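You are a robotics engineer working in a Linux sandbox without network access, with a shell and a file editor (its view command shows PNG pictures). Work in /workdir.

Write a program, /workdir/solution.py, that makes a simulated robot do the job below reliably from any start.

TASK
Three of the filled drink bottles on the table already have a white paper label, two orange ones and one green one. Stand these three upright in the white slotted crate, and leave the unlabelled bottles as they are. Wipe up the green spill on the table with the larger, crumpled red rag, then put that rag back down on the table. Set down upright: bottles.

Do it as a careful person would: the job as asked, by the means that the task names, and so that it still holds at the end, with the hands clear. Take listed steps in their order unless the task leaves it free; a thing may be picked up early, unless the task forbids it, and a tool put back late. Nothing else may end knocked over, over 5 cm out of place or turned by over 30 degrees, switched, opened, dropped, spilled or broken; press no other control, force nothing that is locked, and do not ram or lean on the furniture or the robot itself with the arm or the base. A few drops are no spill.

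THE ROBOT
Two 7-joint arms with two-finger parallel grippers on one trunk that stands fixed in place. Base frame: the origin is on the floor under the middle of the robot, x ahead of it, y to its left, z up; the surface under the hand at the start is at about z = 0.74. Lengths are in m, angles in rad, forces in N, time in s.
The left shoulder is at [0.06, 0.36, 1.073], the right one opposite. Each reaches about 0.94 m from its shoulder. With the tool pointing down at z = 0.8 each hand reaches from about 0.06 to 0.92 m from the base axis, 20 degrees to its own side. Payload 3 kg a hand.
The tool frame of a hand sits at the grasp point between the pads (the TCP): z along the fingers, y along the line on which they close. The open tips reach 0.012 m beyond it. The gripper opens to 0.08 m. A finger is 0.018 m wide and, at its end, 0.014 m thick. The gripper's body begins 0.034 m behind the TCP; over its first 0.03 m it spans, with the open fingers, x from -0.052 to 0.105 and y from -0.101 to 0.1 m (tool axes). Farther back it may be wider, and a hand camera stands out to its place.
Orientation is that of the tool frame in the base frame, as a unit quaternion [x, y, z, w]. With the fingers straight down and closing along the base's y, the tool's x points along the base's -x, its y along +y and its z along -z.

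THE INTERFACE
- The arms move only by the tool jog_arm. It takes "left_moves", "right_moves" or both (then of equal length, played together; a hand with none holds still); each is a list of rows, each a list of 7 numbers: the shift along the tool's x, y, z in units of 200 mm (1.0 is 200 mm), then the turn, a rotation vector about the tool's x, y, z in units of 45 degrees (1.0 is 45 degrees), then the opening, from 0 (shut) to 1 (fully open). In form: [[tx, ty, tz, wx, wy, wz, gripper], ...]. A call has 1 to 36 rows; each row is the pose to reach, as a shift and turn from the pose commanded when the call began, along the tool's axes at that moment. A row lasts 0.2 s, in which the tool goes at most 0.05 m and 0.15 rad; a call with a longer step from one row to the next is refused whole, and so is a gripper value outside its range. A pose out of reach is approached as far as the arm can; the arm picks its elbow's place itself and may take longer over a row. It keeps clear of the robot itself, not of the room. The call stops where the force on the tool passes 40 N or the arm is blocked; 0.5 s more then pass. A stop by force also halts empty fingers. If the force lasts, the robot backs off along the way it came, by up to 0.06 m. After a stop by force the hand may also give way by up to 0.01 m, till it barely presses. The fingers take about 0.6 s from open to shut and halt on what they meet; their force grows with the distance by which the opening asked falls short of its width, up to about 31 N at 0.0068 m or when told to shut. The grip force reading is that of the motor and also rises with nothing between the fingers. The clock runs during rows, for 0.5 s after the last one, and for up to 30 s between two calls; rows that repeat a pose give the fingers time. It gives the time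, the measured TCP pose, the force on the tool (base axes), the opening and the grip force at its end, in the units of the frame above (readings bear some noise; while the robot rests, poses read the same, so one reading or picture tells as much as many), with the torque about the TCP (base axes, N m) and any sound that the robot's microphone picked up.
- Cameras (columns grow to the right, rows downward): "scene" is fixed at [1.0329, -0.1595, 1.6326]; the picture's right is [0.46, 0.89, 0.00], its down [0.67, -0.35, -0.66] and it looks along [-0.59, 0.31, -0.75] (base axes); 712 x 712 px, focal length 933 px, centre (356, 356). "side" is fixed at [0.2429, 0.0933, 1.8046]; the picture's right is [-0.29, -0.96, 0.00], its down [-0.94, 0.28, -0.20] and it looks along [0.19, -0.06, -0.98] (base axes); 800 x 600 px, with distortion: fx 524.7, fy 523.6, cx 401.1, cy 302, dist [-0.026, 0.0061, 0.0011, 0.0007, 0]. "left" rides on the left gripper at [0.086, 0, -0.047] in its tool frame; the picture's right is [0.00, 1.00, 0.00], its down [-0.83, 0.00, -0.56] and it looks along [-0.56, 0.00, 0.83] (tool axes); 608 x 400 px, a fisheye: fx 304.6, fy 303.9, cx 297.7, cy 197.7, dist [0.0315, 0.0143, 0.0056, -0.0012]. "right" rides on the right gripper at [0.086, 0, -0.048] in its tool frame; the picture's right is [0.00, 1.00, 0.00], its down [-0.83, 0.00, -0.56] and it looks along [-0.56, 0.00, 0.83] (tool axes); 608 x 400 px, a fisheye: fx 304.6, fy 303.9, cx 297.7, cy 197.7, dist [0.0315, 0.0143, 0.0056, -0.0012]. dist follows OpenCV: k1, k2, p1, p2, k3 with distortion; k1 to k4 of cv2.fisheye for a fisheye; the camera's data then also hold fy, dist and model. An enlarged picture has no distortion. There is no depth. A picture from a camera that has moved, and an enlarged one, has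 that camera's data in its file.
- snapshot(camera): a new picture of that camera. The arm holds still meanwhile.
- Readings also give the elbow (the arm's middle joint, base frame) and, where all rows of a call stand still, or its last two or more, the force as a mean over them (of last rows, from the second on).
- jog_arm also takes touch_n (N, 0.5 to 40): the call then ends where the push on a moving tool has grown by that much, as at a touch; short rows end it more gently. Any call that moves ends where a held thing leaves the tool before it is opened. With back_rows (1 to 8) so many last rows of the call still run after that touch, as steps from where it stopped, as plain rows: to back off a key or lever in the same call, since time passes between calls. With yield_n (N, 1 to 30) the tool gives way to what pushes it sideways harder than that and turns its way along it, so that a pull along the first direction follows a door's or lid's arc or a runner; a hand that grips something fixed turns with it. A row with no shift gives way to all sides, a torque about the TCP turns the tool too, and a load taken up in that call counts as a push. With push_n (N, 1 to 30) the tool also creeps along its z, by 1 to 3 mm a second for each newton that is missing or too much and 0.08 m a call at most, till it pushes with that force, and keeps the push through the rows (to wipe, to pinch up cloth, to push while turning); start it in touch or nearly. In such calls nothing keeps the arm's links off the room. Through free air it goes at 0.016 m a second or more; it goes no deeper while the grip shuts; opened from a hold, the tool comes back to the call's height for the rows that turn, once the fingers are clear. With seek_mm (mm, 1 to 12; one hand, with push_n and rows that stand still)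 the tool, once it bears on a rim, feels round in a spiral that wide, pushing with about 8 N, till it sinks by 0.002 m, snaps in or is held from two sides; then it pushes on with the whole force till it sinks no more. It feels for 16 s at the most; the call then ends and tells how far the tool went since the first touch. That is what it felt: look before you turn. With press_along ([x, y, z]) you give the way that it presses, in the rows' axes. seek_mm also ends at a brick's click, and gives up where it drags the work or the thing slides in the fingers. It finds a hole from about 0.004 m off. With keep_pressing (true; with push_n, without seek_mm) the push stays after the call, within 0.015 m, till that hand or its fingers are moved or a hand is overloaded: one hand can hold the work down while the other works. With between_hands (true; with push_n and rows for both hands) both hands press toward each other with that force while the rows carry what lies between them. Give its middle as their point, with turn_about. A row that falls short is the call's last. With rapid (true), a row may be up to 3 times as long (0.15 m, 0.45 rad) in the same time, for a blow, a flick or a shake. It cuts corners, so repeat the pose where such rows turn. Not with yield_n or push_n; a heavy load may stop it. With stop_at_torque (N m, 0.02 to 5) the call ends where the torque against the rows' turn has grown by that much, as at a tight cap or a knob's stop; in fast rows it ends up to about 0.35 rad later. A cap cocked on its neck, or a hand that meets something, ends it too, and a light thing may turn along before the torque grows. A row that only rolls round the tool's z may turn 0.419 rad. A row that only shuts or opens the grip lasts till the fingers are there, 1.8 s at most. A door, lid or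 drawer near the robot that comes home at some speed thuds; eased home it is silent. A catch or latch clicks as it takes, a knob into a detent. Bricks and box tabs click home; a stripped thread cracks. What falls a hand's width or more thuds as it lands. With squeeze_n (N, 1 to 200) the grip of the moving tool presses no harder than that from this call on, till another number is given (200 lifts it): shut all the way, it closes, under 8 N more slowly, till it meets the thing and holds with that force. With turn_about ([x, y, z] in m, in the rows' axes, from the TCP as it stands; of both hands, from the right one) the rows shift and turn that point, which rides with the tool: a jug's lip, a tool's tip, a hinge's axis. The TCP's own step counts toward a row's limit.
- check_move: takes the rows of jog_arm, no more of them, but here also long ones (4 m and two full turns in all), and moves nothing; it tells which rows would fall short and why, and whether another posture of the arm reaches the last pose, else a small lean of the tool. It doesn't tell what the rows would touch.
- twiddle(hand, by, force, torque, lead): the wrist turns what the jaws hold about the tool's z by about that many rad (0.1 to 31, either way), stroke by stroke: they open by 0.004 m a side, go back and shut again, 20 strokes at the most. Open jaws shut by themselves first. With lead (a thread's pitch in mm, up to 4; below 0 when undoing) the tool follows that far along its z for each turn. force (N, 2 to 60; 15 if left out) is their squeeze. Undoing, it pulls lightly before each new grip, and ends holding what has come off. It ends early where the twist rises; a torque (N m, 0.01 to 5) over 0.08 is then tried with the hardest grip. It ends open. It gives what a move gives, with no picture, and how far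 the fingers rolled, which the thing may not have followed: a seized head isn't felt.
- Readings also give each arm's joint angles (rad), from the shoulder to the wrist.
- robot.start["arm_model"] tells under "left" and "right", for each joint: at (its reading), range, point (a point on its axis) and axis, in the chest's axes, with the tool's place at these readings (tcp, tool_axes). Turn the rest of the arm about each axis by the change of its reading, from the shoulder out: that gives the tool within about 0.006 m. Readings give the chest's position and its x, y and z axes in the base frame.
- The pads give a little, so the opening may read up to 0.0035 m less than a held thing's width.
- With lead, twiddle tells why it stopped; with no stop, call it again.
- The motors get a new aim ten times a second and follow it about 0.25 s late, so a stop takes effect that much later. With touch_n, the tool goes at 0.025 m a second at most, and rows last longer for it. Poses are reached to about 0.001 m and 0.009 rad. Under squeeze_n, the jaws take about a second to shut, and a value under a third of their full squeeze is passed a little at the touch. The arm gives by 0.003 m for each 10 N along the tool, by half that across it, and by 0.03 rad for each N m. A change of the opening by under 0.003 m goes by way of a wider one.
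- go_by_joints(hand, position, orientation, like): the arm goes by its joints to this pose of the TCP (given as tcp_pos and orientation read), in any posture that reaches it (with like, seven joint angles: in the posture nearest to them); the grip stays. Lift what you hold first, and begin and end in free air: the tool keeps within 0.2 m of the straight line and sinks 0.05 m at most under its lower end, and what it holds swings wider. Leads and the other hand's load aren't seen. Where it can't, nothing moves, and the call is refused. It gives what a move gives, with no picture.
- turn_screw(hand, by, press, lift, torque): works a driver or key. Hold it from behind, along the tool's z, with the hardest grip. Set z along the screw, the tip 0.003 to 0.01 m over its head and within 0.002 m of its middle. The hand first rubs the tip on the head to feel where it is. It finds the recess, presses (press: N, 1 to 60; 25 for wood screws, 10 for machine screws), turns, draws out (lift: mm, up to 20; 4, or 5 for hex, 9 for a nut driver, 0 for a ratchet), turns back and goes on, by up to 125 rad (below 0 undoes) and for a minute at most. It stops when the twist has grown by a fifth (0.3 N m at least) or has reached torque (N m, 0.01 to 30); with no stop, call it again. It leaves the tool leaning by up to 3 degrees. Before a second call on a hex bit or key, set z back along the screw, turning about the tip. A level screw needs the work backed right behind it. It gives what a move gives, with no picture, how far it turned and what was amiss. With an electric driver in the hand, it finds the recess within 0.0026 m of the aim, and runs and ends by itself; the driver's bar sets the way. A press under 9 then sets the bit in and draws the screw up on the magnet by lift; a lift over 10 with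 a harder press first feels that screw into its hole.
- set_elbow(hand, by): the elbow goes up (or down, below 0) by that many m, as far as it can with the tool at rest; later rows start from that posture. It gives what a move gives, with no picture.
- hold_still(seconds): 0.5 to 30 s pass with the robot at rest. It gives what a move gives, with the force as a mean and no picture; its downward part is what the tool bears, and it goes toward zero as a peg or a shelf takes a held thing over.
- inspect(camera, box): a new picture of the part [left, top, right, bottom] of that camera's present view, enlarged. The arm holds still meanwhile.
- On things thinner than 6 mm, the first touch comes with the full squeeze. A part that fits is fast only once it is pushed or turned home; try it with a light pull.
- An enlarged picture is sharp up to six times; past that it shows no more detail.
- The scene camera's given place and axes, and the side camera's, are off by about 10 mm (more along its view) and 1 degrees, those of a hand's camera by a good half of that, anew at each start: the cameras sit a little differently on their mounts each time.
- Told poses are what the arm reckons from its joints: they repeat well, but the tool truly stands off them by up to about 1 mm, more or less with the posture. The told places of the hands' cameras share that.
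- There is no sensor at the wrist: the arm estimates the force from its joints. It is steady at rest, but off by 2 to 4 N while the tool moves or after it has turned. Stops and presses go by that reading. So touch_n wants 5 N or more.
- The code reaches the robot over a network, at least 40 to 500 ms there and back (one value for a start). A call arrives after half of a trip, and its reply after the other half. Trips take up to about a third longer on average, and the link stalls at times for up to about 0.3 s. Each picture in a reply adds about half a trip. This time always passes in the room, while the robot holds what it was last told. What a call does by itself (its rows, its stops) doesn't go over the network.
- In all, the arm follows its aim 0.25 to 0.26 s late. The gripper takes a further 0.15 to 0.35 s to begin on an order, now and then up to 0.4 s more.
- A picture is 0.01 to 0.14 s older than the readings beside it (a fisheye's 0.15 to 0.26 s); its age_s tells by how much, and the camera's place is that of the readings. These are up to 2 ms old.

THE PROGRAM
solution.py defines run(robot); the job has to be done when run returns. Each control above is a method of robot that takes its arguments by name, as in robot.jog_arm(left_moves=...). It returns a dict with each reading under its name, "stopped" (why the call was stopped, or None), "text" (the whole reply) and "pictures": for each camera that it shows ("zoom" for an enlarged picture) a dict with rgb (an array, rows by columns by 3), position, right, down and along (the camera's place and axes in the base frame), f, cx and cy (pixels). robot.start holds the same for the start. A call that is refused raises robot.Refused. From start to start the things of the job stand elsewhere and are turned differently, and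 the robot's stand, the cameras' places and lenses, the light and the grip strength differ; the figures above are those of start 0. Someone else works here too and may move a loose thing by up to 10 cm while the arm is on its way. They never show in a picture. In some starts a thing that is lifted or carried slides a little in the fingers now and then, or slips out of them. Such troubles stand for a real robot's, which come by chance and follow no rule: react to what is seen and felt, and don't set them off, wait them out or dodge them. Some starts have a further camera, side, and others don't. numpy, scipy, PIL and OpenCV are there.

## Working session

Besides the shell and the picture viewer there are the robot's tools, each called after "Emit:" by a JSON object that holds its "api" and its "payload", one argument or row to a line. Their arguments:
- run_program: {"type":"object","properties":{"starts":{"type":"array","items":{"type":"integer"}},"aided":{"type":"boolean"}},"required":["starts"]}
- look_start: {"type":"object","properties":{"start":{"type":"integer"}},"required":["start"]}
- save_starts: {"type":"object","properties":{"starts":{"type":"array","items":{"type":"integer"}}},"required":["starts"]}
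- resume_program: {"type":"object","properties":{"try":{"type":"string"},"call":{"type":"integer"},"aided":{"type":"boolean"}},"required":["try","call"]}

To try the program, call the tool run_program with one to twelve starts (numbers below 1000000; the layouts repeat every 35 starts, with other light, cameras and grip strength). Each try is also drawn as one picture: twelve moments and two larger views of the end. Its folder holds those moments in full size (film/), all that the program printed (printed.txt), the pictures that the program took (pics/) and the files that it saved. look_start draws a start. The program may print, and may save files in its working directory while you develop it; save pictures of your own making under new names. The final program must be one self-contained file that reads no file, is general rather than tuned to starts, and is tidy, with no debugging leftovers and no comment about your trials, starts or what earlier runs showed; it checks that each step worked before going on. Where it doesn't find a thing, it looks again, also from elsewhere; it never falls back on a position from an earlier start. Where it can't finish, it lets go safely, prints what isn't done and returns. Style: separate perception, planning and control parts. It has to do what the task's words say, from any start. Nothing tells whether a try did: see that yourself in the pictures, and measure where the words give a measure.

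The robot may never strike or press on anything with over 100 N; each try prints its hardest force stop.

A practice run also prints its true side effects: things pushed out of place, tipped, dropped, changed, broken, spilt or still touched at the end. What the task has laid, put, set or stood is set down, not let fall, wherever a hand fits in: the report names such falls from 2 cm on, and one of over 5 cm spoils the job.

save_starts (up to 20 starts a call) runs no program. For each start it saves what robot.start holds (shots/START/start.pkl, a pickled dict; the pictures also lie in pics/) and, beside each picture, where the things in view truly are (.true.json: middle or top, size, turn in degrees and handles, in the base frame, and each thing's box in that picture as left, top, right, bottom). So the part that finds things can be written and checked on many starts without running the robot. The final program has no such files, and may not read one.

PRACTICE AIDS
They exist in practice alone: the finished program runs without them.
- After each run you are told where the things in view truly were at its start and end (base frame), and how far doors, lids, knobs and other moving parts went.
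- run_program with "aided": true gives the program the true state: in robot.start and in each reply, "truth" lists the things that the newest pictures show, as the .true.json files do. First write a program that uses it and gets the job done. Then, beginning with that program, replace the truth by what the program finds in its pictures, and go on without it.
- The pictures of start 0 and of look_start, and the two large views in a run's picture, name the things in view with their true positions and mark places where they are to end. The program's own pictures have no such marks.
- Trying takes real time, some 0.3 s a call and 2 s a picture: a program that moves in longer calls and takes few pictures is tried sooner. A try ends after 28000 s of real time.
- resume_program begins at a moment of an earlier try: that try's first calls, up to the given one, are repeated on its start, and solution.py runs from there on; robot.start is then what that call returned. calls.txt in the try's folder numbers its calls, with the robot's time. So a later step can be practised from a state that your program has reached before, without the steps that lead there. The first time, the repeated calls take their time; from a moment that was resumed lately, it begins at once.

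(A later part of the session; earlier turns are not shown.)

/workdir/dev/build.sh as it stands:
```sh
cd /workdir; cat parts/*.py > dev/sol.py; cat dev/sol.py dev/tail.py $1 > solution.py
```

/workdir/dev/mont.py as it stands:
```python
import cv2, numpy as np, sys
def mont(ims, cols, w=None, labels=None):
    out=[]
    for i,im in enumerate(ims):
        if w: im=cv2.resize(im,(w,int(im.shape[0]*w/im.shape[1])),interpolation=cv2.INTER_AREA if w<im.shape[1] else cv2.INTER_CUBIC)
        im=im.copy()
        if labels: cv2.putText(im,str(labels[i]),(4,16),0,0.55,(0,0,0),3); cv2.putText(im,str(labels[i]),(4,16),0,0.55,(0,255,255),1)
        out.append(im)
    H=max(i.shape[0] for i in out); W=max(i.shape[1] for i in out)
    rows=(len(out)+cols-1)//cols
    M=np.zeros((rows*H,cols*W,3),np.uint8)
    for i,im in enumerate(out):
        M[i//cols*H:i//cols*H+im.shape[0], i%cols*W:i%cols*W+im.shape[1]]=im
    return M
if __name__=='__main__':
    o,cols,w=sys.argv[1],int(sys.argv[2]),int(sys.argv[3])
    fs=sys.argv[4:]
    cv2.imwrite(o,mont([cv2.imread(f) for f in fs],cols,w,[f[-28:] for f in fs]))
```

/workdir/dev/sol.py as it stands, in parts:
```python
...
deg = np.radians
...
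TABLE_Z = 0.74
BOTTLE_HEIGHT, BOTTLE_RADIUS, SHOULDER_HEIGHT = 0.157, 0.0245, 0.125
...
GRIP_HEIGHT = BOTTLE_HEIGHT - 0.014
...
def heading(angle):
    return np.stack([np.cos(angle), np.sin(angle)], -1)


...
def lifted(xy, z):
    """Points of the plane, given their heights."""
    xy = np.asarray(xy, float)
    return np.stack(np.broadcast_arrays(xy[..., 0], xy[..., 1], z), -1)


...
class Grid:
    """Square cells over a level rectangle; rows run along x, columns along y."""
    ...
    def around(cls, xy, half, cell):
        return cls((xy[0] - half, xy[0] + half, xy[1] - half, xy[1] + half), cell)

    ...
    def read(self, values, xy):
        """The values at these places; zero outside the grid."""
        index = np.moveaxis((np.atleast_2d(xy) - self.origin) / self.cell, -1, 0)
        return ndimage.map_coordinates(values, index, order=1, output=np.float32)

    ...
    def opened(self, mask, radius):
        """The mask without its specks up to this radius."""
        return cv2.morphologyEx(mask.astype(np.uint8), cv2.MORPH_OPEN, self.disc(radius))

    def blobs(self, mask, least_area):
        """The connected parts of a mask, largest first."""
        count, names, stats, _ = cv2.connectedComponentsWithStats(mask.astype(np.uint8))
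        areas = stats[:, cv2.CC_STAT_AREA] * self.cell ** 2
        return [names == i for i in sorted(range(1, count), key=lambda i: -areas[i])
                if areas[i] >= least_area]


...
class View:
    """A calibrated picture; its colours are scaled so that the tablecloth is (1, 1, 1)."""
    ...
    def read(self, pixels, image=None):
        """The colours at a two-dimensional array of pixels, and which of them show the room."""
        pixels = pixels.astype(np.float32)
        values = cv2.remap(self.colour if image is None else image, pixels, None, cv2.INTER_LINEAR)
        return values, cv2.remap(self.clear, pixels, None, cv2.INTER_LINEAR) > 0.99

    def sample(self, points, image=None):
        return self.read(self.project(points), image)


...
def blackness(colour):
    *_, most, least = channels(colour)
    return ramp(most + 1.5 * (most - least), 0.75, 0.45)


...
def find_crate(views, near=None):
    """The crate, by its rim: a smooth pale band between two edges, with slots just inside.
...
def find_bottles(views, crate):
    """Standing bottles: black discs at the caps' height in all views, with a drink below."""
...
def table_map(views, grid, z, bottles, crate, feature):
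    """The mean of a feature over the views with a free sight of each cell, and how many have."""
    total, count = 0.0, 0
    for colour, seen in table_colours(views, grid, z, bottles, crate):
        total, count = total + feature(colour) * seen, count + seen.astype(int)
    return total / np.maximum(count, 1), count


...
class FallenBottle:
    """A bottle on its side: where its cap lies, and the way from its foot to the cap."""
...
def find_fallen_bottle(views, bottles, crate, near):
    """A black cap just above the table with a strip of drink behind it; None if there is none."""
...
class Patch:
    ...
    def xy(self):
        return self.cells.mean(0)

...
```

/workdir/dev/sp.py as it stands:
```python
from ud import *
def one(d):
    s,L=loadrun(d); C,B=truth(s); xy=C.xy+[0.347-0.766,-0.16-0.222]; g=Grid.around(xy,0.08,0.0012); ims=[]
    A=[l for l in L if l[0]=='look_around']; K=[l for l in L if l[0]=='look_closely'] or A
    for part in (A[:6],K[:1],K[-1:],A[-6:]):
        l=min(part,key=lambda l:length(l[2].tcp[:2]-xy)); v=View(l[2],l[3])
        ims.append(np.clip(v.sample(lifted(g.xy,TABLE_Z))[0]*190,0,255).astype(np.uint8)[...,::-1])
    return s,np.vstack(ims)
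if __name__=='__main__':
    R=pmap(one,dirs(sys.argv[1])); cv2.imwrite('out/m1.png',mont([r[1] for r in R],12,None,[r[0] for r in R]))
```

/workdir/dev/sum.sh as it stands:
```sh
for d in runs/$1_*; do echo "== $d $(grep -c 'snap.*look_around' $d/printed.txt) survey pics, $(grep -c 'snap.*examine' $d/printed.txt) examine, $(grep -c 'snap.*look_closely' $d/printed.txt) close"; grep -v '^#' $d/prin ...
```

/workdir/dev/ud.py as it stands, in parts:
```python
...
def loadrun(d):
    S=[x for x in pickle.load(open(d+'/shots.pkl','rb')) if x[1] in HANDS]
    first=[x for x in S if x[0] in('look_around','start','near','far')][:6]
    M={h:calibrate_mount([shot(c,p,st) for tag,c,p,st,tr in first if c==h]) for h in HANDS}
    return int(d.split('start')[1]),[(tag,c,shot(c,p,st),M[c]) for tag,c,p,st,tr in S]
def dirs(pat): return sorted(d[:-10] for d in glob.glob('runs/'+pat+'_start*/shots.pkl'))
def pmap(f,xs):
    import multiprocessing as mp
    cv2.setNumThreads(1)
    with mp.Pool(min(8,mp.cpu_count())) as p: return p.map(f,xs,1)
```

Emit:
{"api": "run_program", "payload": {
  "starts": [176,184,202]
}}

```text
start 176: the program ran to its end; ended at 418 s after 253 calls; force stops 0; side effects: none; picture: runs/017_start176/film.png
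truly, at the start (base frame, m): labelled bottle middle [0.45, 0.128, 0.817], turned 147.0 degrees; white crate top [0.766, 0.171, 0.745], turned -90.0 degrees; labelled bottle middle [0.389, 0.229, 0.817], turned -4.0 degrees; labelled bottle middle [0.671, -0.07, 0.817], turned 122.0 degrees; large rag middle [0.528, -0.06, 0.751], its own corners [[0.488, 0.037, 0.74], [0.545, -0.155, 0.74], [0.597, -0.135, 0.74], [0.542, 0.039, 0.74]], 43% lying open; white work table top [0.637, -0.134, 0.74], turned -90.0 degrees; bottle cap middle [0.389, 0.229, 0.888], turned -4.0 degrees; bottle cap middle [0.45, 0.128, 0.888], turned 147.0 degrees; bottle cap middle [0.671, -0.07, 0.888], turned 122.0 degrees; paper label middle [0.576, -0.225, 0.75], its own corners [[0.555, -0.242, 0.756], [0.56, -0.203, 0.756], [0.598, -0.207, 0.746], [0.593, -0.247, 0.745]], 100% lying open; glue cap middle [0.511, -0.321, 0.753], turned -57.0 degrees; paper label middle [0.59, -0.202, 0.751], its own corners [[0.566, -0.191, 0.761], [0.602, -0.176, 0.752], [0.616, -0.213, 0.746], [0.578, -0.227, 0.749]], 100% lying open; paper label middle [0.592, -0.192, 0.751], its own corners [[0.607, -0.215, 0.745], [0.615, -0.176, 0.748], [0.578, -0.17, 0.762], [0.568, -0.207, 0.753]], 100% lying open; paper label middle [0.587, -0.256, 0.748], its own corners [[0.566, -0.238, 0.753], [0.57, -0.278, 0.753], [0.609, -0.274, 0.746], [0.604, -0.234, 0.743]], 100% lying open; paper label middle [0.595, -0.269, 0.748], its own corners [[0.571, -0.254, 0.751], [0.581, -0.293, 0.753], [0.619, -0.283, 0.746], [0.609, -0.244, 0.745]], 100% lying open; paper label middle [0.604, -0.243, 0.745], its own corners [[0.616, -0.269, 0.744], [0.579, -0.255, 0.75], [0.593, -0.218, 0.746], [0.63, -0.232, 0.743]], 100%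 lying open
truly, at the end (base frame, m): labelled bottle middle [0.628, 0.092, 0.822], turned 154.0 degrees; white crate top [0.766, 0.171, 0.745], turned -90.0 degrees; labelled bottle middle [0.72, 0.132, 0.822], turned -1.0 degrees; labelled bottle middle [0.626, 0.212, 0.822], turned 127.0 degrees; large rag middle [0.479, -0.079, 0.757], its own corners [[0.459, -0.022, 0.741], [0.454, -0.126, 0.74], [0.503, -0.12, 0.74], [0.486, -0.001, 0.74]], 28% lying open; white work table top [0.637, -0.134, 0.74], turned -90.0 degrees; bottle cap middle [0.72, 0.132, 0.893], turned -1.0 degrees; bottle cap middle [0.626, 0.212, 0.893], turned 127.0 degrees; bottle cap middle [0.628, 0.092, 0.893], turned 154.0 degrees; bottle cap middle [0.823, -0.168, 0.888], turned -51.0 degrees; bottle cap middle [0.827, -0.219, 0.888], turned -17.0 degrees; bottle cap middle [0.81, -0.269, 0.888], turned 159.0 degrees; bottle cap middle [0.829, -0.105, 0.888], turned 80.0 degrees; bottle cap middle [0.787, -0.316, 0.888], turned 98.0 degrees; bottle cap middle [0.819, -0.051, 0.888], turned 25.0 degrees; bottle cap middle [0.877, -0.173, 0.888], turned 35.0 degrees

start 184: the program ran to its end; ended at 464 s after 268 calls; force stops 0; side effects: none; picture: runs/017_start184/film.png
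truly, at the start (base frame, m): labelled bottle middle [0.363, -0.091, 0.817], turned -52.0 degrees; white crate top [0.866, 0.171, 0.745], turned -90.0 degrees; labelled bottle middle [0.35, 0.23, 0.817], turned -81.0 degrees; labelled bottle middle [0.776, -0.063, 0.817], turned 107.0 degrees; large rag middle [0.628, -0.06, 0.751], its own corners [[0.588, 0.037, 0.74], [0.645, -0.155, 0.74], [0.697, -0.135, 0.74], [0.642, 0.039, 0.74]], 43% lying open; white work table top [0.737, -0.134, 0.74], turned -90.0 degrees; bottle cap middle [0.35, 0.23, 0.888], turned -81.0 degrees; bottle cap middle [0.363, -0.091, 0.888], turned -52.0 degrees; glue cap middle [0.611, -0.321, 0.753], turned -57.0 degrees; paper label middle [0.676, -0.225, 0.75], its own corners [[0.655, -0.242, 0.756], [0.66, -0.203, 0.756], [0.698, -0.207, 0.746], [0.693, -0.247, 0.745]], 100% lying open; paper label middle [0.69, -0.202, 0.751], its own corners [[0.666, -0.191, 0.761], [0.702, -0.176, 0.752], [0.716, -0.213, 0.746], [0.678, -0.227, 0.749]], 100% lying open; paper label middle [0.687, -0.256, 0.748], its own corners [[0.666, -0.238, 0.753], [0.67, -0.278, 0.753], [0.709, -0.274, 0.746], [0.704, -0.234, 0.743]], 100% lying open; paper label middle [0.692, -0.192, 0.751], its own corners [[0.707, -0.215, 0.745], [0.715, -0.176, 0.748], [0.678, -0.17, 0.762], [0.668, -0.207, 0.753]], 100% lying open; paper label middle [0.695, -0.269, 0.748], its own corners [[0.671, -0.254, 0.751], [0.681, -0.293, 0.753], [0.719, -0.283, 0.746], [0.709, -0.244, 0.745]], 100% lying open; paper label middle [0.704, -0.243, 0.745], its own corners [[0.716, -0.269, 0.744], [0.679, -0.255, 0.75], [0.693, -0.218, 0.746], [0.73, -0.232, 0.743]], 100% lying open; paper label middle [0.703, -0.282, 0.749], its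 own corners [[0.715, -0.257, 0.746], [0.678, -0.269, 0.752], [0.692, -0.306, 0.757], [0.728, -0.295, 0.746]], 100% lying open
truly, at the end (base frame, m): labelled bottle middle [0.724, 0.106, 0.822], turned -49.0 degrees; white crate top [0.866, 0.171, 0.745], turned -90.0 degrees; labelled bottle middle [0.821, 0.131, 0.822], turned 91.0 degrees; labelled bottle middle [0.723, 0.217, 0.822], turned 7.0 degrees; large rag middle [0.56, -0.064, 0.757], its own corners [[0.614, -0.037, 0.748], [0.508, -0.124, 0.74], [0.569, -0.143, 0.743], [0.617, -0.105, 0.74]], 27% lying open; white work table top [0.737, -0.134, 0.74], turned -90.0 degrees; bottle cap middle [0.723, 0.217, 0.893], turned 7.0 degrees; bottle cap middle [0.724, 0.106, 0.893], turned -49.0 degrees; bottle cap middle [0.821, 0.131, 0.893], turned 91.0 degrees; bottle cap middle [0.923, -0.168, 0.888], turned -51.0 degrees; bottle cap middle [0.91, -0.269, 0.888], turned 159.0 degrees; bottle cap middle [0.927, -0.219, 0.888], turned -17.0 degrees; bottle cap middle [0.887, -0.316, 0.888], turned 98.0 degrees; bottle cap middle [0.929, -0.105, 0.888], turned 80.0 degrees; bottle cap middle [0.919, -0.051, 0.888], turned 25.0 degrees; bottle cap middle [0.899, -0.366, 0.888], turned -54.0 degrees

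start 202: the program ran to its end; ended at 449 s after 266 calls; force stops 0; side effects: none; picture: runs/017_start202/film.png
truly, at the start (base frame, m): labelled bottle middle [0.39, 0.126, 0.817], turned -137.0 degrees; white crate top [0.866, 0.122, 0.745], turned -90.0 degrees; labelled bottle middle [0.508, 0.001, 0.817], turned 60.0 degrees; labelled bottle middle [0.78, -0.12, 0.817], turned 152.0 degrees; large rag middle [0.628, -0.11, 0.751], its own corners [[0.588, -0.013, 0.74], [0.645, -0.205, 0.74], [0.697, -0.185, 0.74], [0.642, -0.011, 0.74]], 43% lying open; white work table top [0.738, -0.183, 0.74], turned -90.0 degrees; bottle cap middle [0.508, 0.001, 0.888], turned 60.0 degrees; bottle cap middle [0.39, 0.126, 0.888], turned -137.0 degrees; glue cap middle [0.611, -0.371, 0.753], turned -56.0 degrees; paper label middle [0.676, -0.275, 0.75], its own corners [[0.655, -0.292, 0.756], [0.66, -0.252, 0.756], [0.698, -0.257, 0.746], [0.693, -0.297, 0.745]], 100% lying open; paper label middle [0.687, -0.306, 0.748], its own corners [[0.666, -0.288, 0.753], [0.67, -0.328, 0.753], [0.709, -0.323, 0.746], [0.704, -0.284, 0.743]], 100% lying open; paper label middle [0.695, -0.318, 0.748], its own corners [[0.671, -0.304, 0.751], [0.681, -0.342, 0.753], [0.719, -0.333, 0.746], [0.709, -0.294, 0.745]], 100% lying open; paper label middle [0.69, -0.251, 0.751], its own corners [[0.666, -0.241, 0.761], [0.702, -0.226, 0.752], [0.716, -0.262, 0.746], [0.678, -0.277, 0.749]], 100% lying open; paper label middle [0.703, -0.332, 0.749], its own corners [[0.715, -0.307, 0.746], [0.678, -0.319, 0.752], [0.692, -0.356, 0.757], [0.728, -0.344, 0.746]], 100% lying open; paper label middle [0.692, -0.241, 0.751], its own corners [[0.707, -0.265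, 0.745], [0.715, -0.226, 0.748], [0.678, -0.219, 0.762], [0.668, -0.257, 0.753]], 100% lying open; paper label middle [0.706, -0.337, 0.748], its own corners [[0.733, -0.343, 0.744], [0.712, -0.31, 0.743], [0.679, -0.331, 0.751], [0.701, -0.365, 0.753]], 100% lying open
truly, at the end (base frame, m): labelled bottle middle [0.82, 0.199, 0.822], turned -144.0 degrees; white crate top [0.866, 0.121, 0.745], turned -90.0 degrees; labelled bottle middle [0.727, 0.161, 0.822], turned 67.0 degrees; labelled bottle middle [0.724, 0.041, 0.822], turned 165.0 degrees; large rag middle [0.585, -0.145, 0.757], its own corners [[0.528, -0.175, 0.74], [0.616, -0.189, 0.74], [0.571, -0.188, 0.754], [0.614, -0.119, 0.74]], 26% lying open; white work table top [0.738, -0.183, 0.74], turned -90.0 degrees; bottle cap middle [0.727, 0.161, 0.893], turned 67.0 degrees; bottle cap middle [0.82, 0.199, 0.893], turned -144.0 degrees; bottle cap middle [0.724, 0.041, 0.893], turned 165.0 degrees; bottle cap middle [0.923, -0.218, 0.888], turned -51.0 degrees; bottle cap middle [0.929, -0.155, 0.888], turned 80.0 degrees; bottle cap middle [0.919, -0.1, 0.888], turned 25.0 degrees; bottle cap middle [0.927, -0.269, 0.888], turned -17.0 degrees; bottle cap middle [0.91, -0.319, 0.888], turned 159.0 degrees; bottle cap middle [0.887, -0.366, 0.888], turned 98.0 degrees; bottle cap middle [0.977, -0.222, 0.888], turned 35.0 degrees
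```

```bash
cd /workdir; sh dev/sum.sh 017; cd dev && python sp.py 017 2>&1 | tail -3; cd ..; PYTHONPATH=dev python dev/sp.py 017 2>&1 | tail -3; sh dev/build.sh dev/x_troubleC.py
```

```text
== runs/017_start176 64 survey pics, 2 examine, 1 close
      1 FAKE bottle moved
      1 Setback: the bottle is not where it was.
      1 FAKE crate moved
      1 FAKE low slip
      1 Setback: fake: it left the tool.
      1 FAKE slide
      1 FAKE rag moved
      1 Setback: the rag is not where it was.
      1 FAKE rag drop
      1 Setback: fake: it left the tool.
      1 FAKE rag lost in wipe
      1 Setback: fake: it left the tool.
      1 The job is done.
== runs/017_start184 64 survey pics, 3 examine, 1 close
      1 FAKE bottle moved
      1 Setback: the bottle is not where it was.
      1 FAKE crate moved
      1 FAKE low slip
      1 Setback: fake: it left the tool.
      1 FAKE slide
      1 FAKE rag moved
      1 Setback: the rag is not where it was.
      1 FAKE rag drop
      1 Setback: fake: it left the tool.
      1 FAKE rag lost in wipe
      1 Setback: fake: it left the tool.
      1 The job is done.
== runs/017_start202 64 survey pics, 3 examine, 1 close
      1 FAKE bottle moved
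      1 Setback: the bottle is not where it was.
      1 FAKE crate moved
      1 FAKE low slip
      1 Setback: fake: it left the tool.
      1 FAKE slide
      1 FAKE rag moved
      1 Setback: the rag is not where it was.
      1 FAKE rag drop
      1 Setback: fake: it left the tool.
      1 FAKE rag lost in wipe
      1 Setback: fake: it left the tool.
      1 The job is done.
  File "/workdir/dev/mont.py", line 9, in mont
    H=max(i.shape[0] for i in out); W=max(i.shape[1] for i in out)
ValueError: max() iterable argument is empty
  File "/workdir/dev/ud.py", line 1, in <module>
    import sys,json,glob,pickle,time,cv2,numpy as np
ModuleNotFoundError: No module named 'cv2'
```

View /workdir/runs/017_start184/film.png

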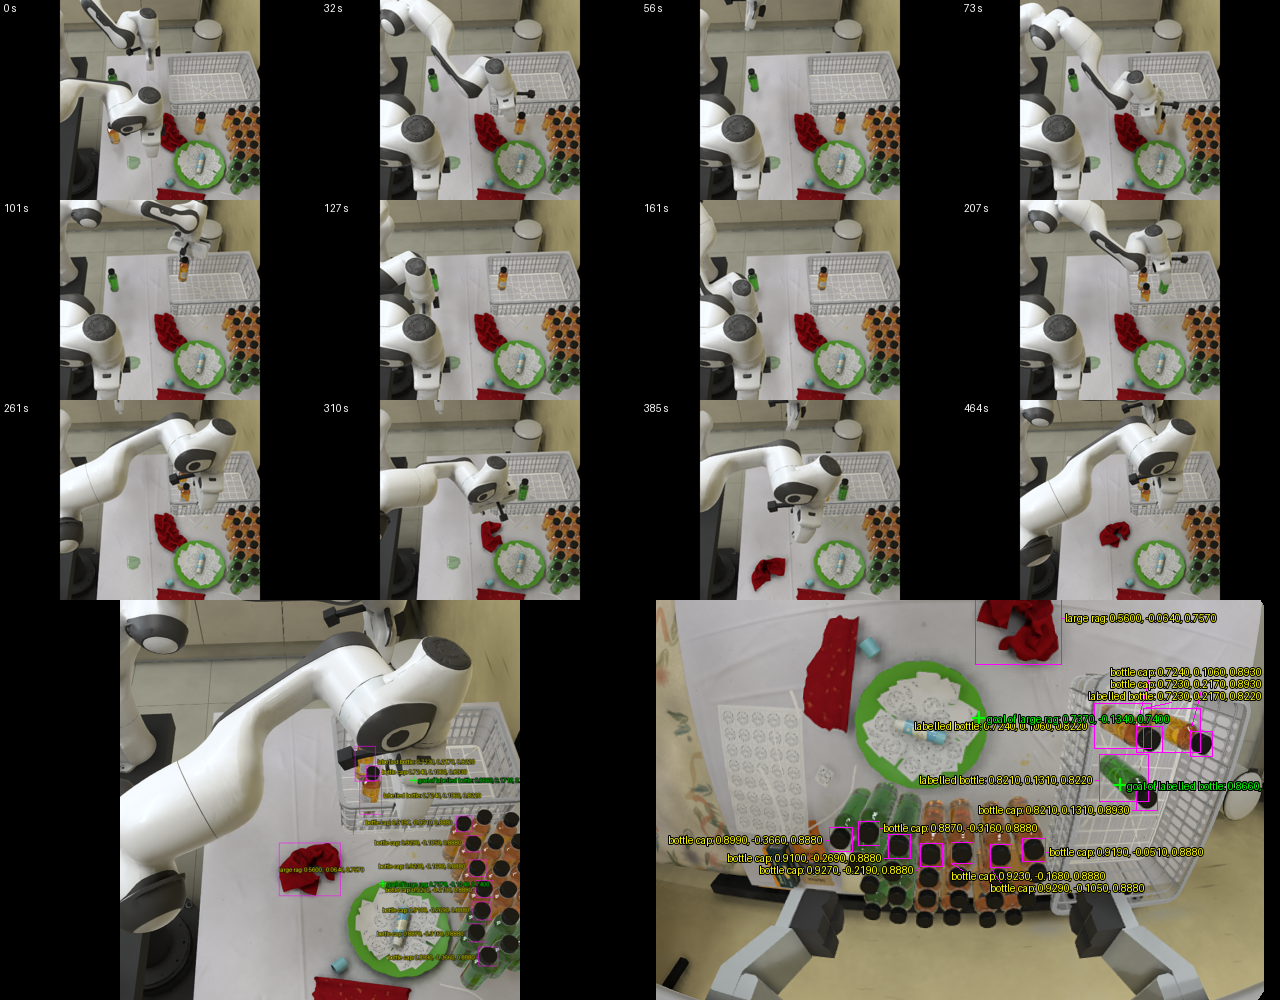

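Emit:
{"api": "run_program", "payload": {
  "starts": [176,184,207]
}}

```text
start 176: the program ran to its end; ended at 338 s after 202 calls; force stops 0; side effects: cold bottle tipped; picture: runs/018_start176/film.png
truly, at the start (base frame, m): labelled bottle middle [0.45, 0.128, 0.817], turned 147.0 degrees; white crate top [0.766, 0.171, 0.745], turned -90.0 degrees; labelled bottle middle [0.389, 0.229, 0.817], turned -4.0 degrees; labelled bottle middle [0.671, -0.07, 0.817], turned 122.0 degrees; large rag middle [0.528, -0.06, 0.751], its own corners [[0.488, 0.037, 0.74], [0.545, -0.155, 0.74], [0.597, -0.135, 0.74], [0.542, 0.039, 0.74]], 43% lying open; white work table top [0.637, -0.134, 0.74], turned -90.0 degrees; bottle cap middle [0.389, 0.229, 0.888], turned -4.0 degrees; bottle cap middle [0.45, 0.128, 0.888], turned 147.0 degrees; bottle cap middle [0.671, -0.07, 0.888], turned 122.0 degrees; paper label middle [0.576, -0.225, 0.75], its own corners [[0.555, -0.242, 0.756], [0.56, -0.203, 0.756], [0.598, -0.207, 0.746], [0.593, -0.247, 0.745]], 100% lying open; glue cap middle [0.511, -0.321, 0.753], turned -57.0 degrees; paper label middle [0.59, -0.202, 0.751], its own corners [[0.566, -0.191, 0.761], [0.602, -0.176, 0.752], [0.616, -0.213, 0.746], [0.578, -0.227, 0.749]], 100% lying open; paper label middle [0.592, -0.192, 0.751], its own corners [[0.607, -0.215, 0.745], [0.615, -0.176, 0.748], [0.578, -0.17, 0.762], [0.568, -0.207, 0.753]], 100% lying open; paper label middle [0.587, -0.256, 0.748], its own corners [[0.566, -0.238, 0.753], [0.57, -0.278, 0.753], [0.609, -0.274, 0.746], [0.604, -0.234, 0.743]], 100% lying open; paper label middle [0.595, -0.269, 0.748], its own corners [[0.571, -0.254, 0.751], [0.581, -0.293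, 0.753], [0.619, -0.283, 0.746], [0.609, -0.244, 0.745]], 100% lying open; paper label middle [0.604, -0.243, 0.745], its own corners [[0.616, -0.269, 0.744], [0.579, -0.255, 0.75], [0.593, -0.218, 0.746], [0.63, -0.232, 0.743]], 100% lying open
truly, at the end (base frame, m): labelled bottle middle [0.642, 0.11, 0.822], turned 131.0 degrees; white crate top [0.766, 0.171, 0.745], turned -90.0 degrees; labelled bottle middle [0.327, 0.308, 0.764], turned 30.0 degrees; labelled bottle middle [0.739, 0.138, 0.822], turned 125.0 degrees; large rag middle [0.528, -0.06, 0.751], its own corners [[0.488, 0.037, 0.74], [0.545, -0.155, 0.74], [0.597, -0.135, 0.74], [0.542, 0.039, 0.74]], 43% lying open; white work table top [0.637, -0.134, 0.74], turned -90.0 degrees; bottle cap middle [0.642, 0.11, 0.893], turned 131.0 degrees

start 184: the program ran to its end; ended at 245 s after 130 calls; force stops 0; side effects: none; picture: runs/018_start184/film.png
truly, at the start (base frame, m): labelled bottle middle [0.363, -0.091, 0.817], turned -52.0 degrees; white crate top [0.866, 0.171, 0.745], turned -90.0 degrees; labelled bottle middle [0.35, 0.23, 0.817], turned -81.0 degrees; labelled bottle middle [0.776, -0.063, 0.817], turned 107.0 degrees; large rag middle [0.628, -0.06, 0.751], its own corners [[0.588, 0.037, 0.74], [0.645, -0.155, 0.74], [0.697, -0.135, 0.74], [0.642, 0.039, 0.74]], 43% lying open; white work table top [0.737, -0.134, 0.74], turned -90.0 degrees; bottle cap middle [0.35, 0.23, 0.888], turned -81.0 degrees; bottle cap middle [0.363, -0.091, 0.888], turned -52.0 degrees; glue cap middle [0.611, -0.321, 0.753], turned -57.0 degrees; paper label middle [0.676, -0.225, 0.75], its own corners [[0.655, -0.242, 0.756], [0.66, -0.203, 0.756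], [0.698, -0.207, 0.746], [0.693, -0.247, 0.745]], 100% lying open; paper label middle [0.69, -0.202, 0.751], its own corners [[0.666, -0.191, 0.761], [0.702, -0.176, 0.752], [0.716, -0.213, 0.746], [0.678, -0.227, 0.749]], 100% lying open; paper label middle [0.687, -0.256, 0.748], its own corners [[0.666, -0.238, 0.753], [0.67, -0.278, 0.753], [0.709, -0.274, 0.746], [0.704, -0.234, 0.743]], 100% lying open; paper label middle [0.692, -0.192, 0.751], its own corners [[0.707, -0.215, 0.745], [0.715, -0.176, 0.748], [0.678, -0.17, 0.762], [0.668, -0.207, 0.753]], 100% lying open; paper label middle [0.695, -0.269, 0.748], its own corners [[0.671, -0.254, 0.751], [0.681, -0.293, 0.753], [0.719, -0.283, 0.746], [0.709, -0.244, 0.745]], 100% lying open; paper label middle [0.704, -0.243, 0.745], its own corners [[0.716, -0.269, 0.744], [0.679, -0.255, 0.75], [0.693, -0.218, 0.746], [0.73, -0.232, 0.743]], 100% lying open; paper label middle [0.703, -0.282, 0.749], its own corners [[0.715, -0.257, 0.746], [0.678, -0.269, 0.752], [0.692, -0.306, 0.757], [0.728, -0.295, 0.746]], 100% lying open
truly, at the end (base frame, m): labelled bottle middle [0.724, 0.207, 0.822], turned -67.0 degrees; white crate top [0.866, 0.171, 0.745], turned -90.0 degrees; labelled bottle middle [0.838, 0.258, 0.822], turned 136.0 degrees; labelled bottle middle [0.728, 0.094, 0.822], turned 149.0 degrees; large rag middle [0.628, -0.06, 0.751], its own corners [[0.588, 0.037, 0.74], [0.645, -0.155, 0.74], [0.697, -0.135, 0.74], [0.642, 0.039, 0.74]], 43% lying open; white work table top [0.737, -0.134, 0.74], turned -90.0 degrees

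start 207: the program ran to its end; ended at 466 s after 307 calls; force stops 0; side effects: cold bottle tipped; picture: runs/018_start207/film.png
truly, at the start (base frame, m): labelled bottle middle [0.39, -0.087, 0.817], turned -32.0 degrees; white crate top [0.766, 0.171, 0.745], turned -90.0 degrees; labelled bottle middle [0.326, 0.191, 0.817], turned 37.0 degrees; labelled bottle middle [0.666, -0.077, 0.817], turned -99.0 degrees; large rag middle [0.528, -0.06, 0.751], its own corners [[0.488, 0.037, 0.74], [0.545, -0.155, 0.74], [0.597, -0.135, 0.74], [0.542, 0.039, 0.74]], 43% lying open; white work table top [0.637, -0.134, 0.74], turned -90.0 degrees; bottle cap middle [0.326, 0.191, 0.888], turned 37.0 degrees; bottle cap middle [0.666, -0.077, 0.888], turned -99.0 degrees; bottle cap middle [0.39, -0.087, 0.888], turned -32.0 degrees; bottle cap middle [0.787, -0.316, 0.888], turned 98.0 degrees; glue cap middle [0.511, -0.321, 0.753], turned -57.0 degrees; paper label middle [0.576, -0.225, 0.75], its own corners [[0.555, -0.242, 0.756], [0.56, -0.203, 0.756], [0.598, -0.207, 0.746], [0.593, -0.247, 0.745]], 100% lying open; paper label middle [0.587, -0.256, 0.748], its own corners [[0.566, -0.238, 0.753], [0.57, -0.278, 0.753], [0.609, -0.274, 0.746], [0.604, -0.234, 0.743]], 100% lying open; paper label middle [0.595, -0.269, 0.748], its own corners [[0.571, -0.254, 0.751], [0.581, -0.293, 0.753], [0.619, -0.283, 0.746], [0.609, -0.244, 0.745]], 100% lying open; paper label middle [0.603, -0.282, 0.749], its own corners [[0.615, -0.257, 0.746], [0.578, -0.269, 0.752], [0.592, -0.306, 0.757], [0.628, -0.295, 0.746]], 100% lying open; paper label middle [0.606, -0.287, 0.748], its own corners [[0.633, -0.294, 0.744], [0.612, -0.26, 0.743],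 [0.579, -0.281, 0.751], [0.601, -0.315, 0.753]], 100% lying open
truly, at the end (base frame, m): labelled bottle middle [0.62, 0.1, 0.822], turned -90.0 degrees; white crate top [0.766, 0.171, 0.745], turned -90.0 degrees; labelled bottle middle [0.39, 0.266, 0.764], turned -42.0 degrees; labelled bottle middle [0.768, 0.214, 0.822], turned -120.0 degrees; large rag middle [0.528, -0.06, 0.751], its own corners [[0.488, 0.037, 0.74], [0.545, -0.155, 0.74], [0.597, -0.135, 0.74], [0.542, 0.039, 0.74]], 43% lying open; white work table top [0.637, -0.134, 0.74], turned -90.0 degrees; bottle cap middle [0.799, -0.366, 0.888], turned -54.0 degrees; bottle cap middle [0.849, -0.344, 0.888], turned -151.0 degrees; bottle cap middle [0.787, -0.316, 0.888], turned 98.0 degrees; bottle cap middle [0.81, -0.269, 0.888], turned 159.0 degrees; bottle cap middle [0.866, -0.285, 0.888], turned -129.0 degrees; bottle cap middle [0.9, -0.332, 0.888], turned -140.0 degrees; bottle cap middle [0.926, -0.285, 0.888], turned 96.0 degrees; bottle cap middle [0.827, -0.219, 0.888], turned -17.0 degrees; bottle cap middle [0.878, -0.224, 0.888], turned -129.0 degrees; bottle cap middle [0.973, -0.339, 0.888], turned 142.0 degrees
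truly, parts that move: twist knob turns from -360 (shut) to 720 (open) degrees: 0 at the start, 0 to 0 on the way, 0 at the end
```

```bash
cd /workdir; sh dev/sum.sh 018
```

```text
== runs/018_start176 84 survey pics, 1 examine, 0 close
      1 PLACE [ 0.629 0.092 0.888 -0.113 0. ]
      1 FAKE topple towards 29.999999999999996
      1 Setback: fake: toppled.
      1 RAISE FallenBottle(xy=array([0.79292498, 0.15637263]), yaw=np.float64(0.4537856055185257), floor=0.745)
      1 PLACE [0.723 0.13 0.888 0.451 0. ]
      1 FAKE topple towards 230.0
      1 Setback: fake: toppled.
      1 RAISE FallenBottle(xy=array([ 0.33955427, -0.0026071 ]), yaw=np.float64(3.9793506945470716), floor=0.74)
      1 PLACE [ 0.629 0.092 0.888 -2.273 0. ]
      1 Setback: the bottle does not stand where it was set down.
      1 FAKE topple towards 110.0
      1 Setback: fake: toppled.
      1 RAISE FallenBottle(xy=array([0.29356279, 0.36883569]), yaw=np.float64(2.129301687433082), floor=0.74)
      1 Setback: found no way to pick up a fallen bottle.
      1 RAISE FallenBottle(xy=array([0.29369856, 0.37001192]), yaw=np.float64(2.129301687433082), floor=0.74)
      1 Setback: found no way to pick up a fallen bottle.
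      1 RAISE FallenBottle(xy=array([0.29346718, 0.36876649]), yaw=np.float64(2.129301687433082), floor=0.74)
      1 Setback: found no way to pick up a fallen bottle.
      1 RAISE FallenBottle(xy=array([0.29384184, 0.36999983]), yaw=np.float64(2.129301687433082), floor=0.74)
      1 Setback: found no way to pick up a fallen bottle.
      1 RAISE FallenBottle(xy=array([0.29354554, 0.36923662]), yaw=np.float64(2.129301687433082), floor=0.74)
      1 Setback: found no way to pick up a fallen bottle.
      1 Not done: stand the labelled bottles in the crate; wipe up the spill; put the rag back on the table.
== runs/018_start184 36 survey pics, 2 examine, 0 close
      1 PLACE [0.728 0.093 0.888 3.475 0.349]
      1 FAKE topple towards 20.0
      1 Setback: fake: toppled.
      1 RAISE FallenBottle(xy=array([ 0.51397412, -0.00676597]), yaw=np.float64(0.4886921905584123), floor=0.74)
      1 PLACE [0.729 0.208 0.888 0.562 0. ]
      1 FAKE topple towards 0.0
      1 Setback: fake: toppled.
      1 RAISE FallenBottle(xy=array([0.5218761 , 0.23053094]), yaw=np.float64(0.03490658503988659), floor=0.74)
      1 PLACE [ 0.823 0.247 0.888 -2.504 0.349]
      1 Setback: the bottle does not stand where it was set down.
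      1 Not done: wipe up the spill; put the rag back on the table.
== runs/018_start207 90 survey pics, 28 examine, 0 close
      1 PLACE [ 0.621 0.093 0.888 -0.106 0. ]
      1 FAKE topple towards 29.999999999999996
      1 Setback: fake: toppled.
      1 RAISE FallenBottle(xy=array([0.77211681, 0.18345465]), yaw=np.float64(0.4886921905584123), floor=0.745)
      1 PLACE [0.762 0.208 0.888 0.572 0. ]
      1 FAKE topple towards 80.0
      1 Setback: fake: toppled.
      1 RAISE FallenBottle(xy=array([0.36633259, 0.08568867]), yaw=np.float64(1.5707963267948966), floor=0.74)
      1 PLACE [0.621 0.093 0.888 1.465 0. ]
      1 FAKE topple towards 50.0
      1 Setback: fake: toppled.
      2 Setback: no further bottle with a label is to be seen.
      1 Setback: found no way to look at a bottle.
      3 Setback: no further bottle with a label is to be seen.
      1 Not done: stand the labelled bottles in the crate; wipe up the spill; put the rag back on the table.
```

```bash
cd /workdir; cat dev/ud.py; echo ----; cat dev/t_fall.py
```

```text
import sys,json,glob,pickle,time,cv2,numpy as np
sys.path.insert(0,'dev')
import sol
from sol import *
from mont import mont
def truth(s):
    T={}
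    for f in glob.glob(f'shots/{s%35}/pics/*.true.json'):
        J=json.load(open(f)); J=J if isinstance(J,list) else J.get('things',J)
        for t in J:
            if t['name'] in('labelled bottle','white crate'): T[(t['name'],tuple(t.get('centre',t.get('top'))))]=t
    c=[t for t in T.values() if t['name']=='white crate'][0]
    return Crate(np.array(c['top'][:2]),0.0),[(np.array(t['centre'][:2]),deg(t['yaw']-90)) for t in T.values() if t['name']!='white crate']
def shot(c,p,st): return Shot(p,np.array(st[c+'_tcp_pos']),Rotation.from_quat(st[c+'_orientation']).as_matrix(),st[c+'_opening'])
def loadrun(d):
    S=[x for x in pickle.load(open(d+'/shots.pkl','rb')) if x[1] in HANDS]
    first=[x for x in S if x[0] in('look_around','start','near','far')][:6]
    M={h:calibrate_mount([shot(c,p,st) for tag,c,p,st,tr in first if c==h]) for h in HANDS}
    return int(d.split('start')[1]),[(tag,c,shot(c,p,st),M[c]) for tag,c,p,st,tr in S]
def dirs(pat): return sorted(d[:-10] for d in glob.glob('runs/'+pat+'_start*/shots.pkl'))
def pmap(f,xs):
    import multiprocessing as mp
    cv2.setNumThreads(1)
    with mp.Pool(min(8,mp.cpu_count())) as p: return p.map(f,xs,1)
----
from ud import *
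def one(d):
    s,L=loadrun(d); o=[]
    groups=[];cur=[]
    for l in L+[('x',)]:
        if l[0]=='look_around': cur.append(l)
        elif cur: groups.append(cur); cur=[]
    for G in [g for g in groups if len(g)>=6][SL]:
        V=[View(l[2],l[3]) for l in G[-6:]]; C=find_crate(V); B=find_bottles(V,C); t=time.time(); f=find_fallen_bottle(V,B,C,C.xy+NEAR)
        o.append('-' if f is None else 'cap %s yaw %.0f mid %s'%(f.xy.round(3),np.degrees(f.yaw),(f.xy-0.071*heading(f.yaw)).round(3)))
    return '%d %s'%(s,' | '.join(o))
SL,NEAR=eval(sys.argv[1])
if __name__=='__main__':
    for p in sys.argv[2:]: print('; '.join(pmap(one,dirs(p))))
```

```bash
cd /workdir; cat > dev/t_f2.py <<'E'
from ud import *
s,L=loadrun('runs/018_start207')
G=[l for l in L if l[0]=='look_around'][-12:]
V=[View(l[2],l[3]) for l in G]; C=find_crate(V); B=find_bottles(V,C)
near=np.array([0.326,0.191]); grid=Grid.around(near,0.38,0.002)
(black,drink),count=table_map(V,grid,TABLE_Z+BOTTLE_RADIUS,B,C,bottle_features)
ims=[l[2].picture['rgb'][...,::-1] for l in G if l[1]=='left']
M=np.dstack([black*255,drink*255,count*20]).astype(np.uint8)
cv2.imwrite('out/m1.png',mont(ims+[M],3))
print(find_fallen_bottle(V,B,C,near))
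E
python dev/t_f2.py
```

```text
None
```

View /workdir/out/m1.png

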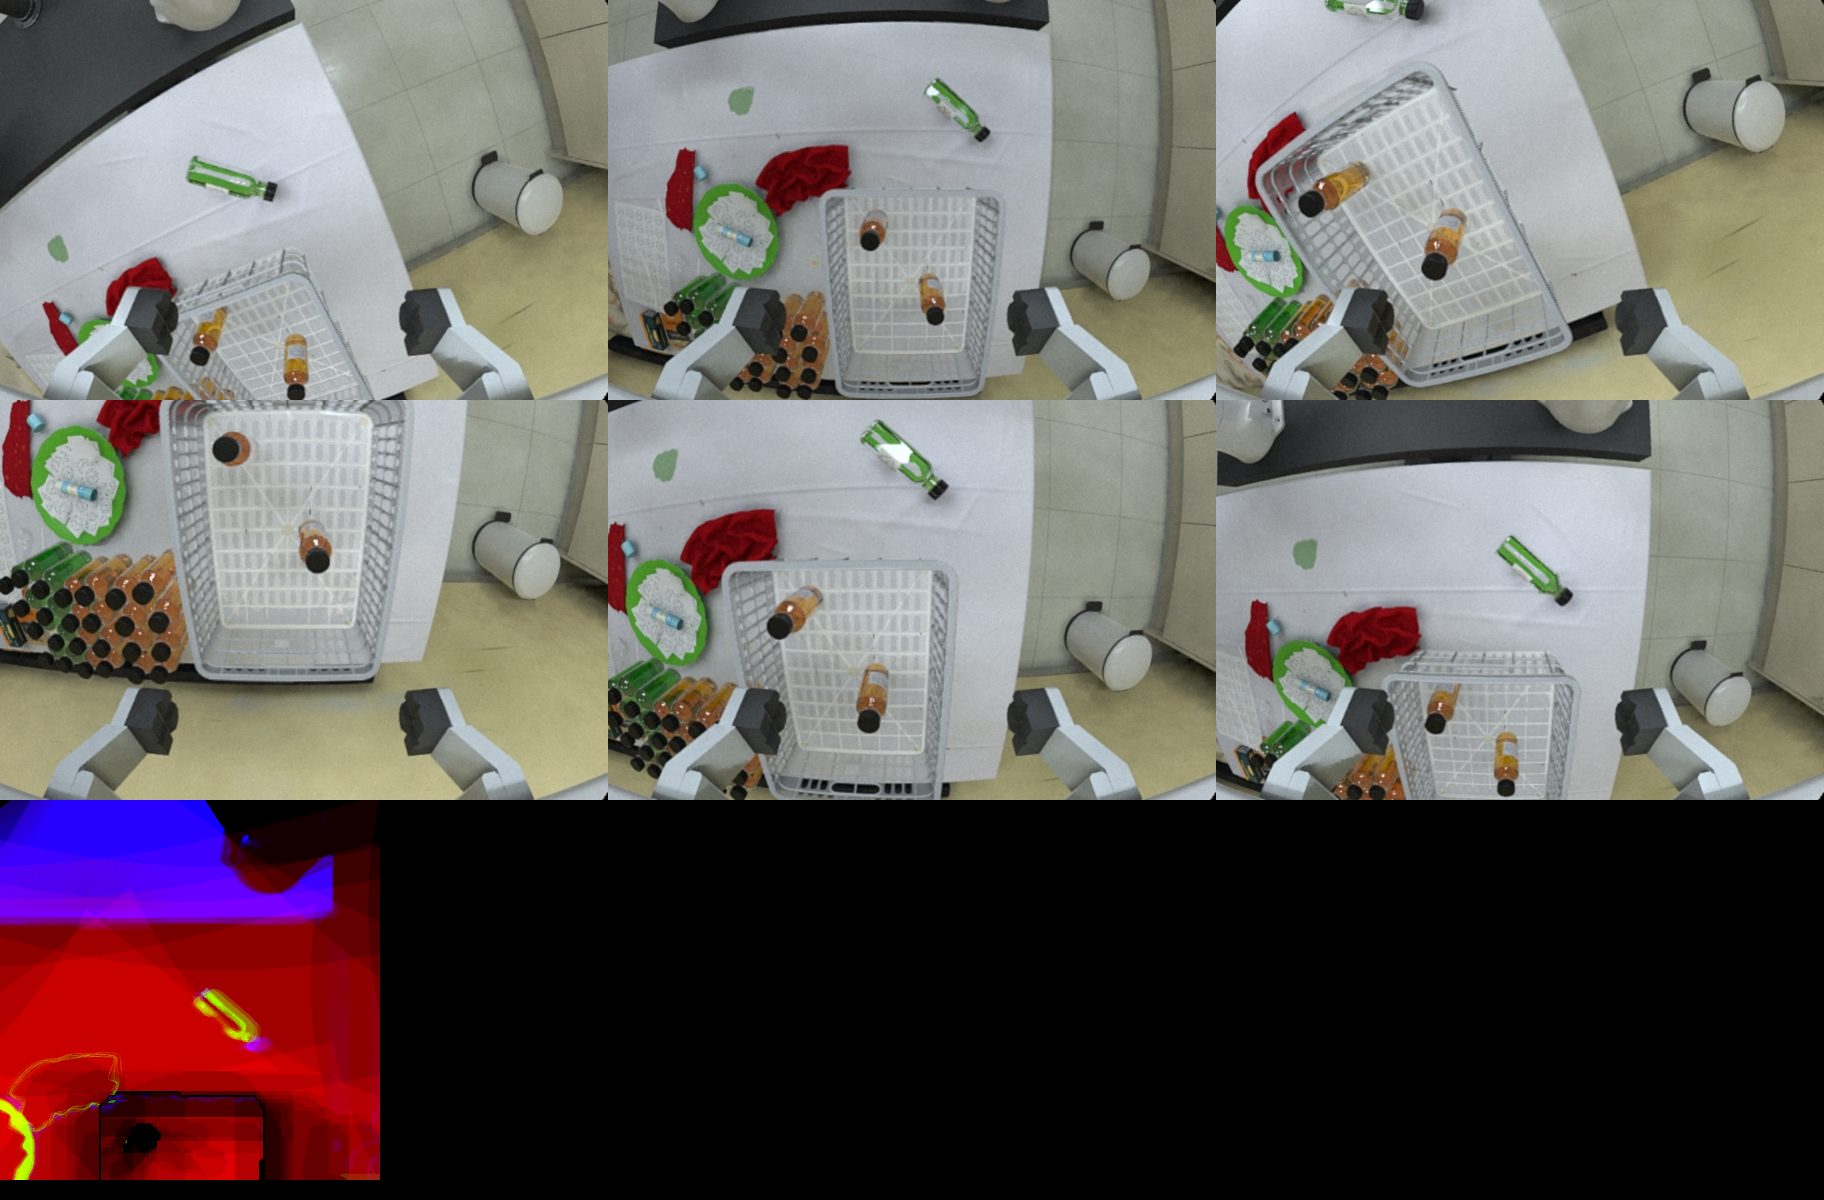

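```bash
cd /workdir; cat > dev/t_f2.py <<'E'
from ud import *
s,L=loadrun('runs/018_start207')
A=[l for l in L if l[0]=='look_around']
near=np.array([0.44,0.31]); grid=Grid.around(near,0.07,0.001)
for l in A[-54:]:
    v=View(l[2],l[3]); c,seen=v.sample(lifted(grid.xy,TABLE_Z+BOTTLE_RADIUS))
    m=grid.opened((blackness(c)>0.6)&seen,0.005)>0
    if m.sum()>300 and seen.mean()>0.95 and l[1]=='left': print(l[1],l[2].tcp.round(2),grid.xy[m].mean(0).round(3),m.sum())
E
python dev/t_f2.py
```

```text
left [0.38 0.22 1.22] [0.433 0.316] 571
left [0.55 0.26 1.18] [0.434 0.316] 493
left [0.4  0.38 1.2 ] [0.429 0.319] 486
left [0.52 0.15 1.3 ] [0.433 0.315] 555
left [0.55 0.26 1.18] [0.434 0.317] 490
left [0.38 0.22 1.22] [0.432 0.317] 574
left [0.55 0.26 1.18] [0.434 0.316] 491
left [0.38 0.22 1.22] [0.433 0.316] 575
left [0.4  0.38 1.2 ] [0.431 0.318] 478
left [0.52 0.15 1.3 ] [0.433 0.315] 549
left [0.55 0.26 1.18] [0.434 0.317] 486
left [0.38 0.22 1.22] [0.433 0.316] 574
left [0.55 0.26 1.18] [0.434 0.316] 490
left [0.38 0.22 1.22] [0.434 0.317] 571
left [0.4  0.38 1.2 ] [0.431 0.318] 483
left [0.52 0.15 1.3 ] [0.433 0.315] 564
left [0.55 0.26 1.18] [0.433 0.317] 491
left [0.38 0.22 1.22] [0.433 0.317] 548
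```

```bash
cd /workdir; cat > dev/t_f2.py <<'E'
from ud import *
def cands(V,B,C,near):
    grid=Grid.around(near,0.38,0.002)
    (black,drink),count=table_map(V,grid,TABLE_Z+BOTTLE_RADIUS,B,C,bottle_features)
    mask=grid.opened((black>0.6)&(count>1),0.005); out=[]
    def da(b,o):
        strip=itertools.product(np.linspace(-0.03,-GRIP_HEIGHT,20),o*BOTTLE_RADIUS)
        return grid.read(drink,b.xy+list(strip)@heading(b.yaw+deg([0,90]))).mean()
    sc=lambda b: da(b,np.linspace(-.9,.9,7))-da(b,np.array([-1.4,-1.1,1.1,1.4]))
    sc2=lambda b: da(b,np.linspace(-.9,.9,7))-da(b,np.array([-1.7,-1.4,1.4,1.7]))
    for blob in grid.blobs(mask,1e-4):
        p=np.ptp(grid.xy[blob],axis=0).max()
        if p>0.09: continue
        xy=grid.xy[blob].mean(0); g=max((FallenBottle(xy,y,0) for y in deg(np.arange(0,360,2))),key=sc)
        out.append('%s a%.1f p%.3f s%.2f s2 %.2f y%.0f'%(xy.round(3),blob.sum()*0.04,p,sc(g),sc2(g),np.degrees(g.yaw)))
    return out
def one(d):
    s,L=loadrun(d); A=[l for l in L if l[0]=='look_around']; o=[]
    for i in range(0,min(len(A),42)-5,6):
        V=[View(l[2],l[3]) for l in A[i:i+6]]; C=find_crate(V)
        if C is None: continue
        B=find_bottles(V,C); o.append('  %d %s'%(i,cands(V,B,C,C.xy+[-0.2,-0.1])))
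    return d+'\n'+'\n'.join(o)
if __name__=='__main__': print('\n'.join(pmap(one,dirs(sys.argv[1]))))
E
python dev/t_f2.py 018; python dev/t_f2.py 011 | grep -v '\[\]' | grep -v '^runs' | head -20
```

```text
runs/018_start176
  0 []
  6 ['[0.793 0.156] a3.6 p0.020 s0.54 s2 0.66 y26']
  12 []
  18 ['[ 0.339 -0.002] a4.8 p0.026 s0.36 s2 0.44 y226', '[ 0.197 -0.001] a4.6 p0.030 s0.00 s2 0.00 y192', '[0.194 0.416] a3.9 p0.038 s0.00 s2 0.00 y0']
  24 ['[ 0.341 -0.003] a4.9 p0.026 s0.39 s2 0.44 y228']
  30 []
  36 ['[0.194 0.411] a4.7 p0.044 s0.09 s2 0.12 y148', '[ 0.197 -0.005] a4.5 p0.032 s0.00 s2 0.00 y0', '[0.294 0.368] a4.0 p0.024 s0.34 s2 0.39 y120']
runs/018_start184
  0 []
  6 ['[ 0.514 -0.006] a7.2 p0.036 s0.46 s2 0.52 y28']
  12 []
  18 ['[0.522 0.23 ] a6.6 p0.034 s0.37 s2 0.50 y2']
  24 ['[0.521 0.229] a6.8 p0.036 s0.38 s2 0.44 y2']
  30 []
runs/018_start207
  0 []
  6 ['[0.772 0.183] a4.3 p0.024 s0.60 s2 0.73 y28']
  12 []
  18 ['[0.366 0.087] a6.3 p0.030 s0.54 s2 0.56 y90']
  24 ['[0.368 0.084] a5.4 p0.030 s0.45 s2 0.45 y90']
  30 []
  36 ['[0.435 0.317] a4.7 p0.026 s0.34 s2 0.47 y44']
  6 ['[0.238 0.093] a2.9 p0.048 s0.00 s2 0.00 y114']
```

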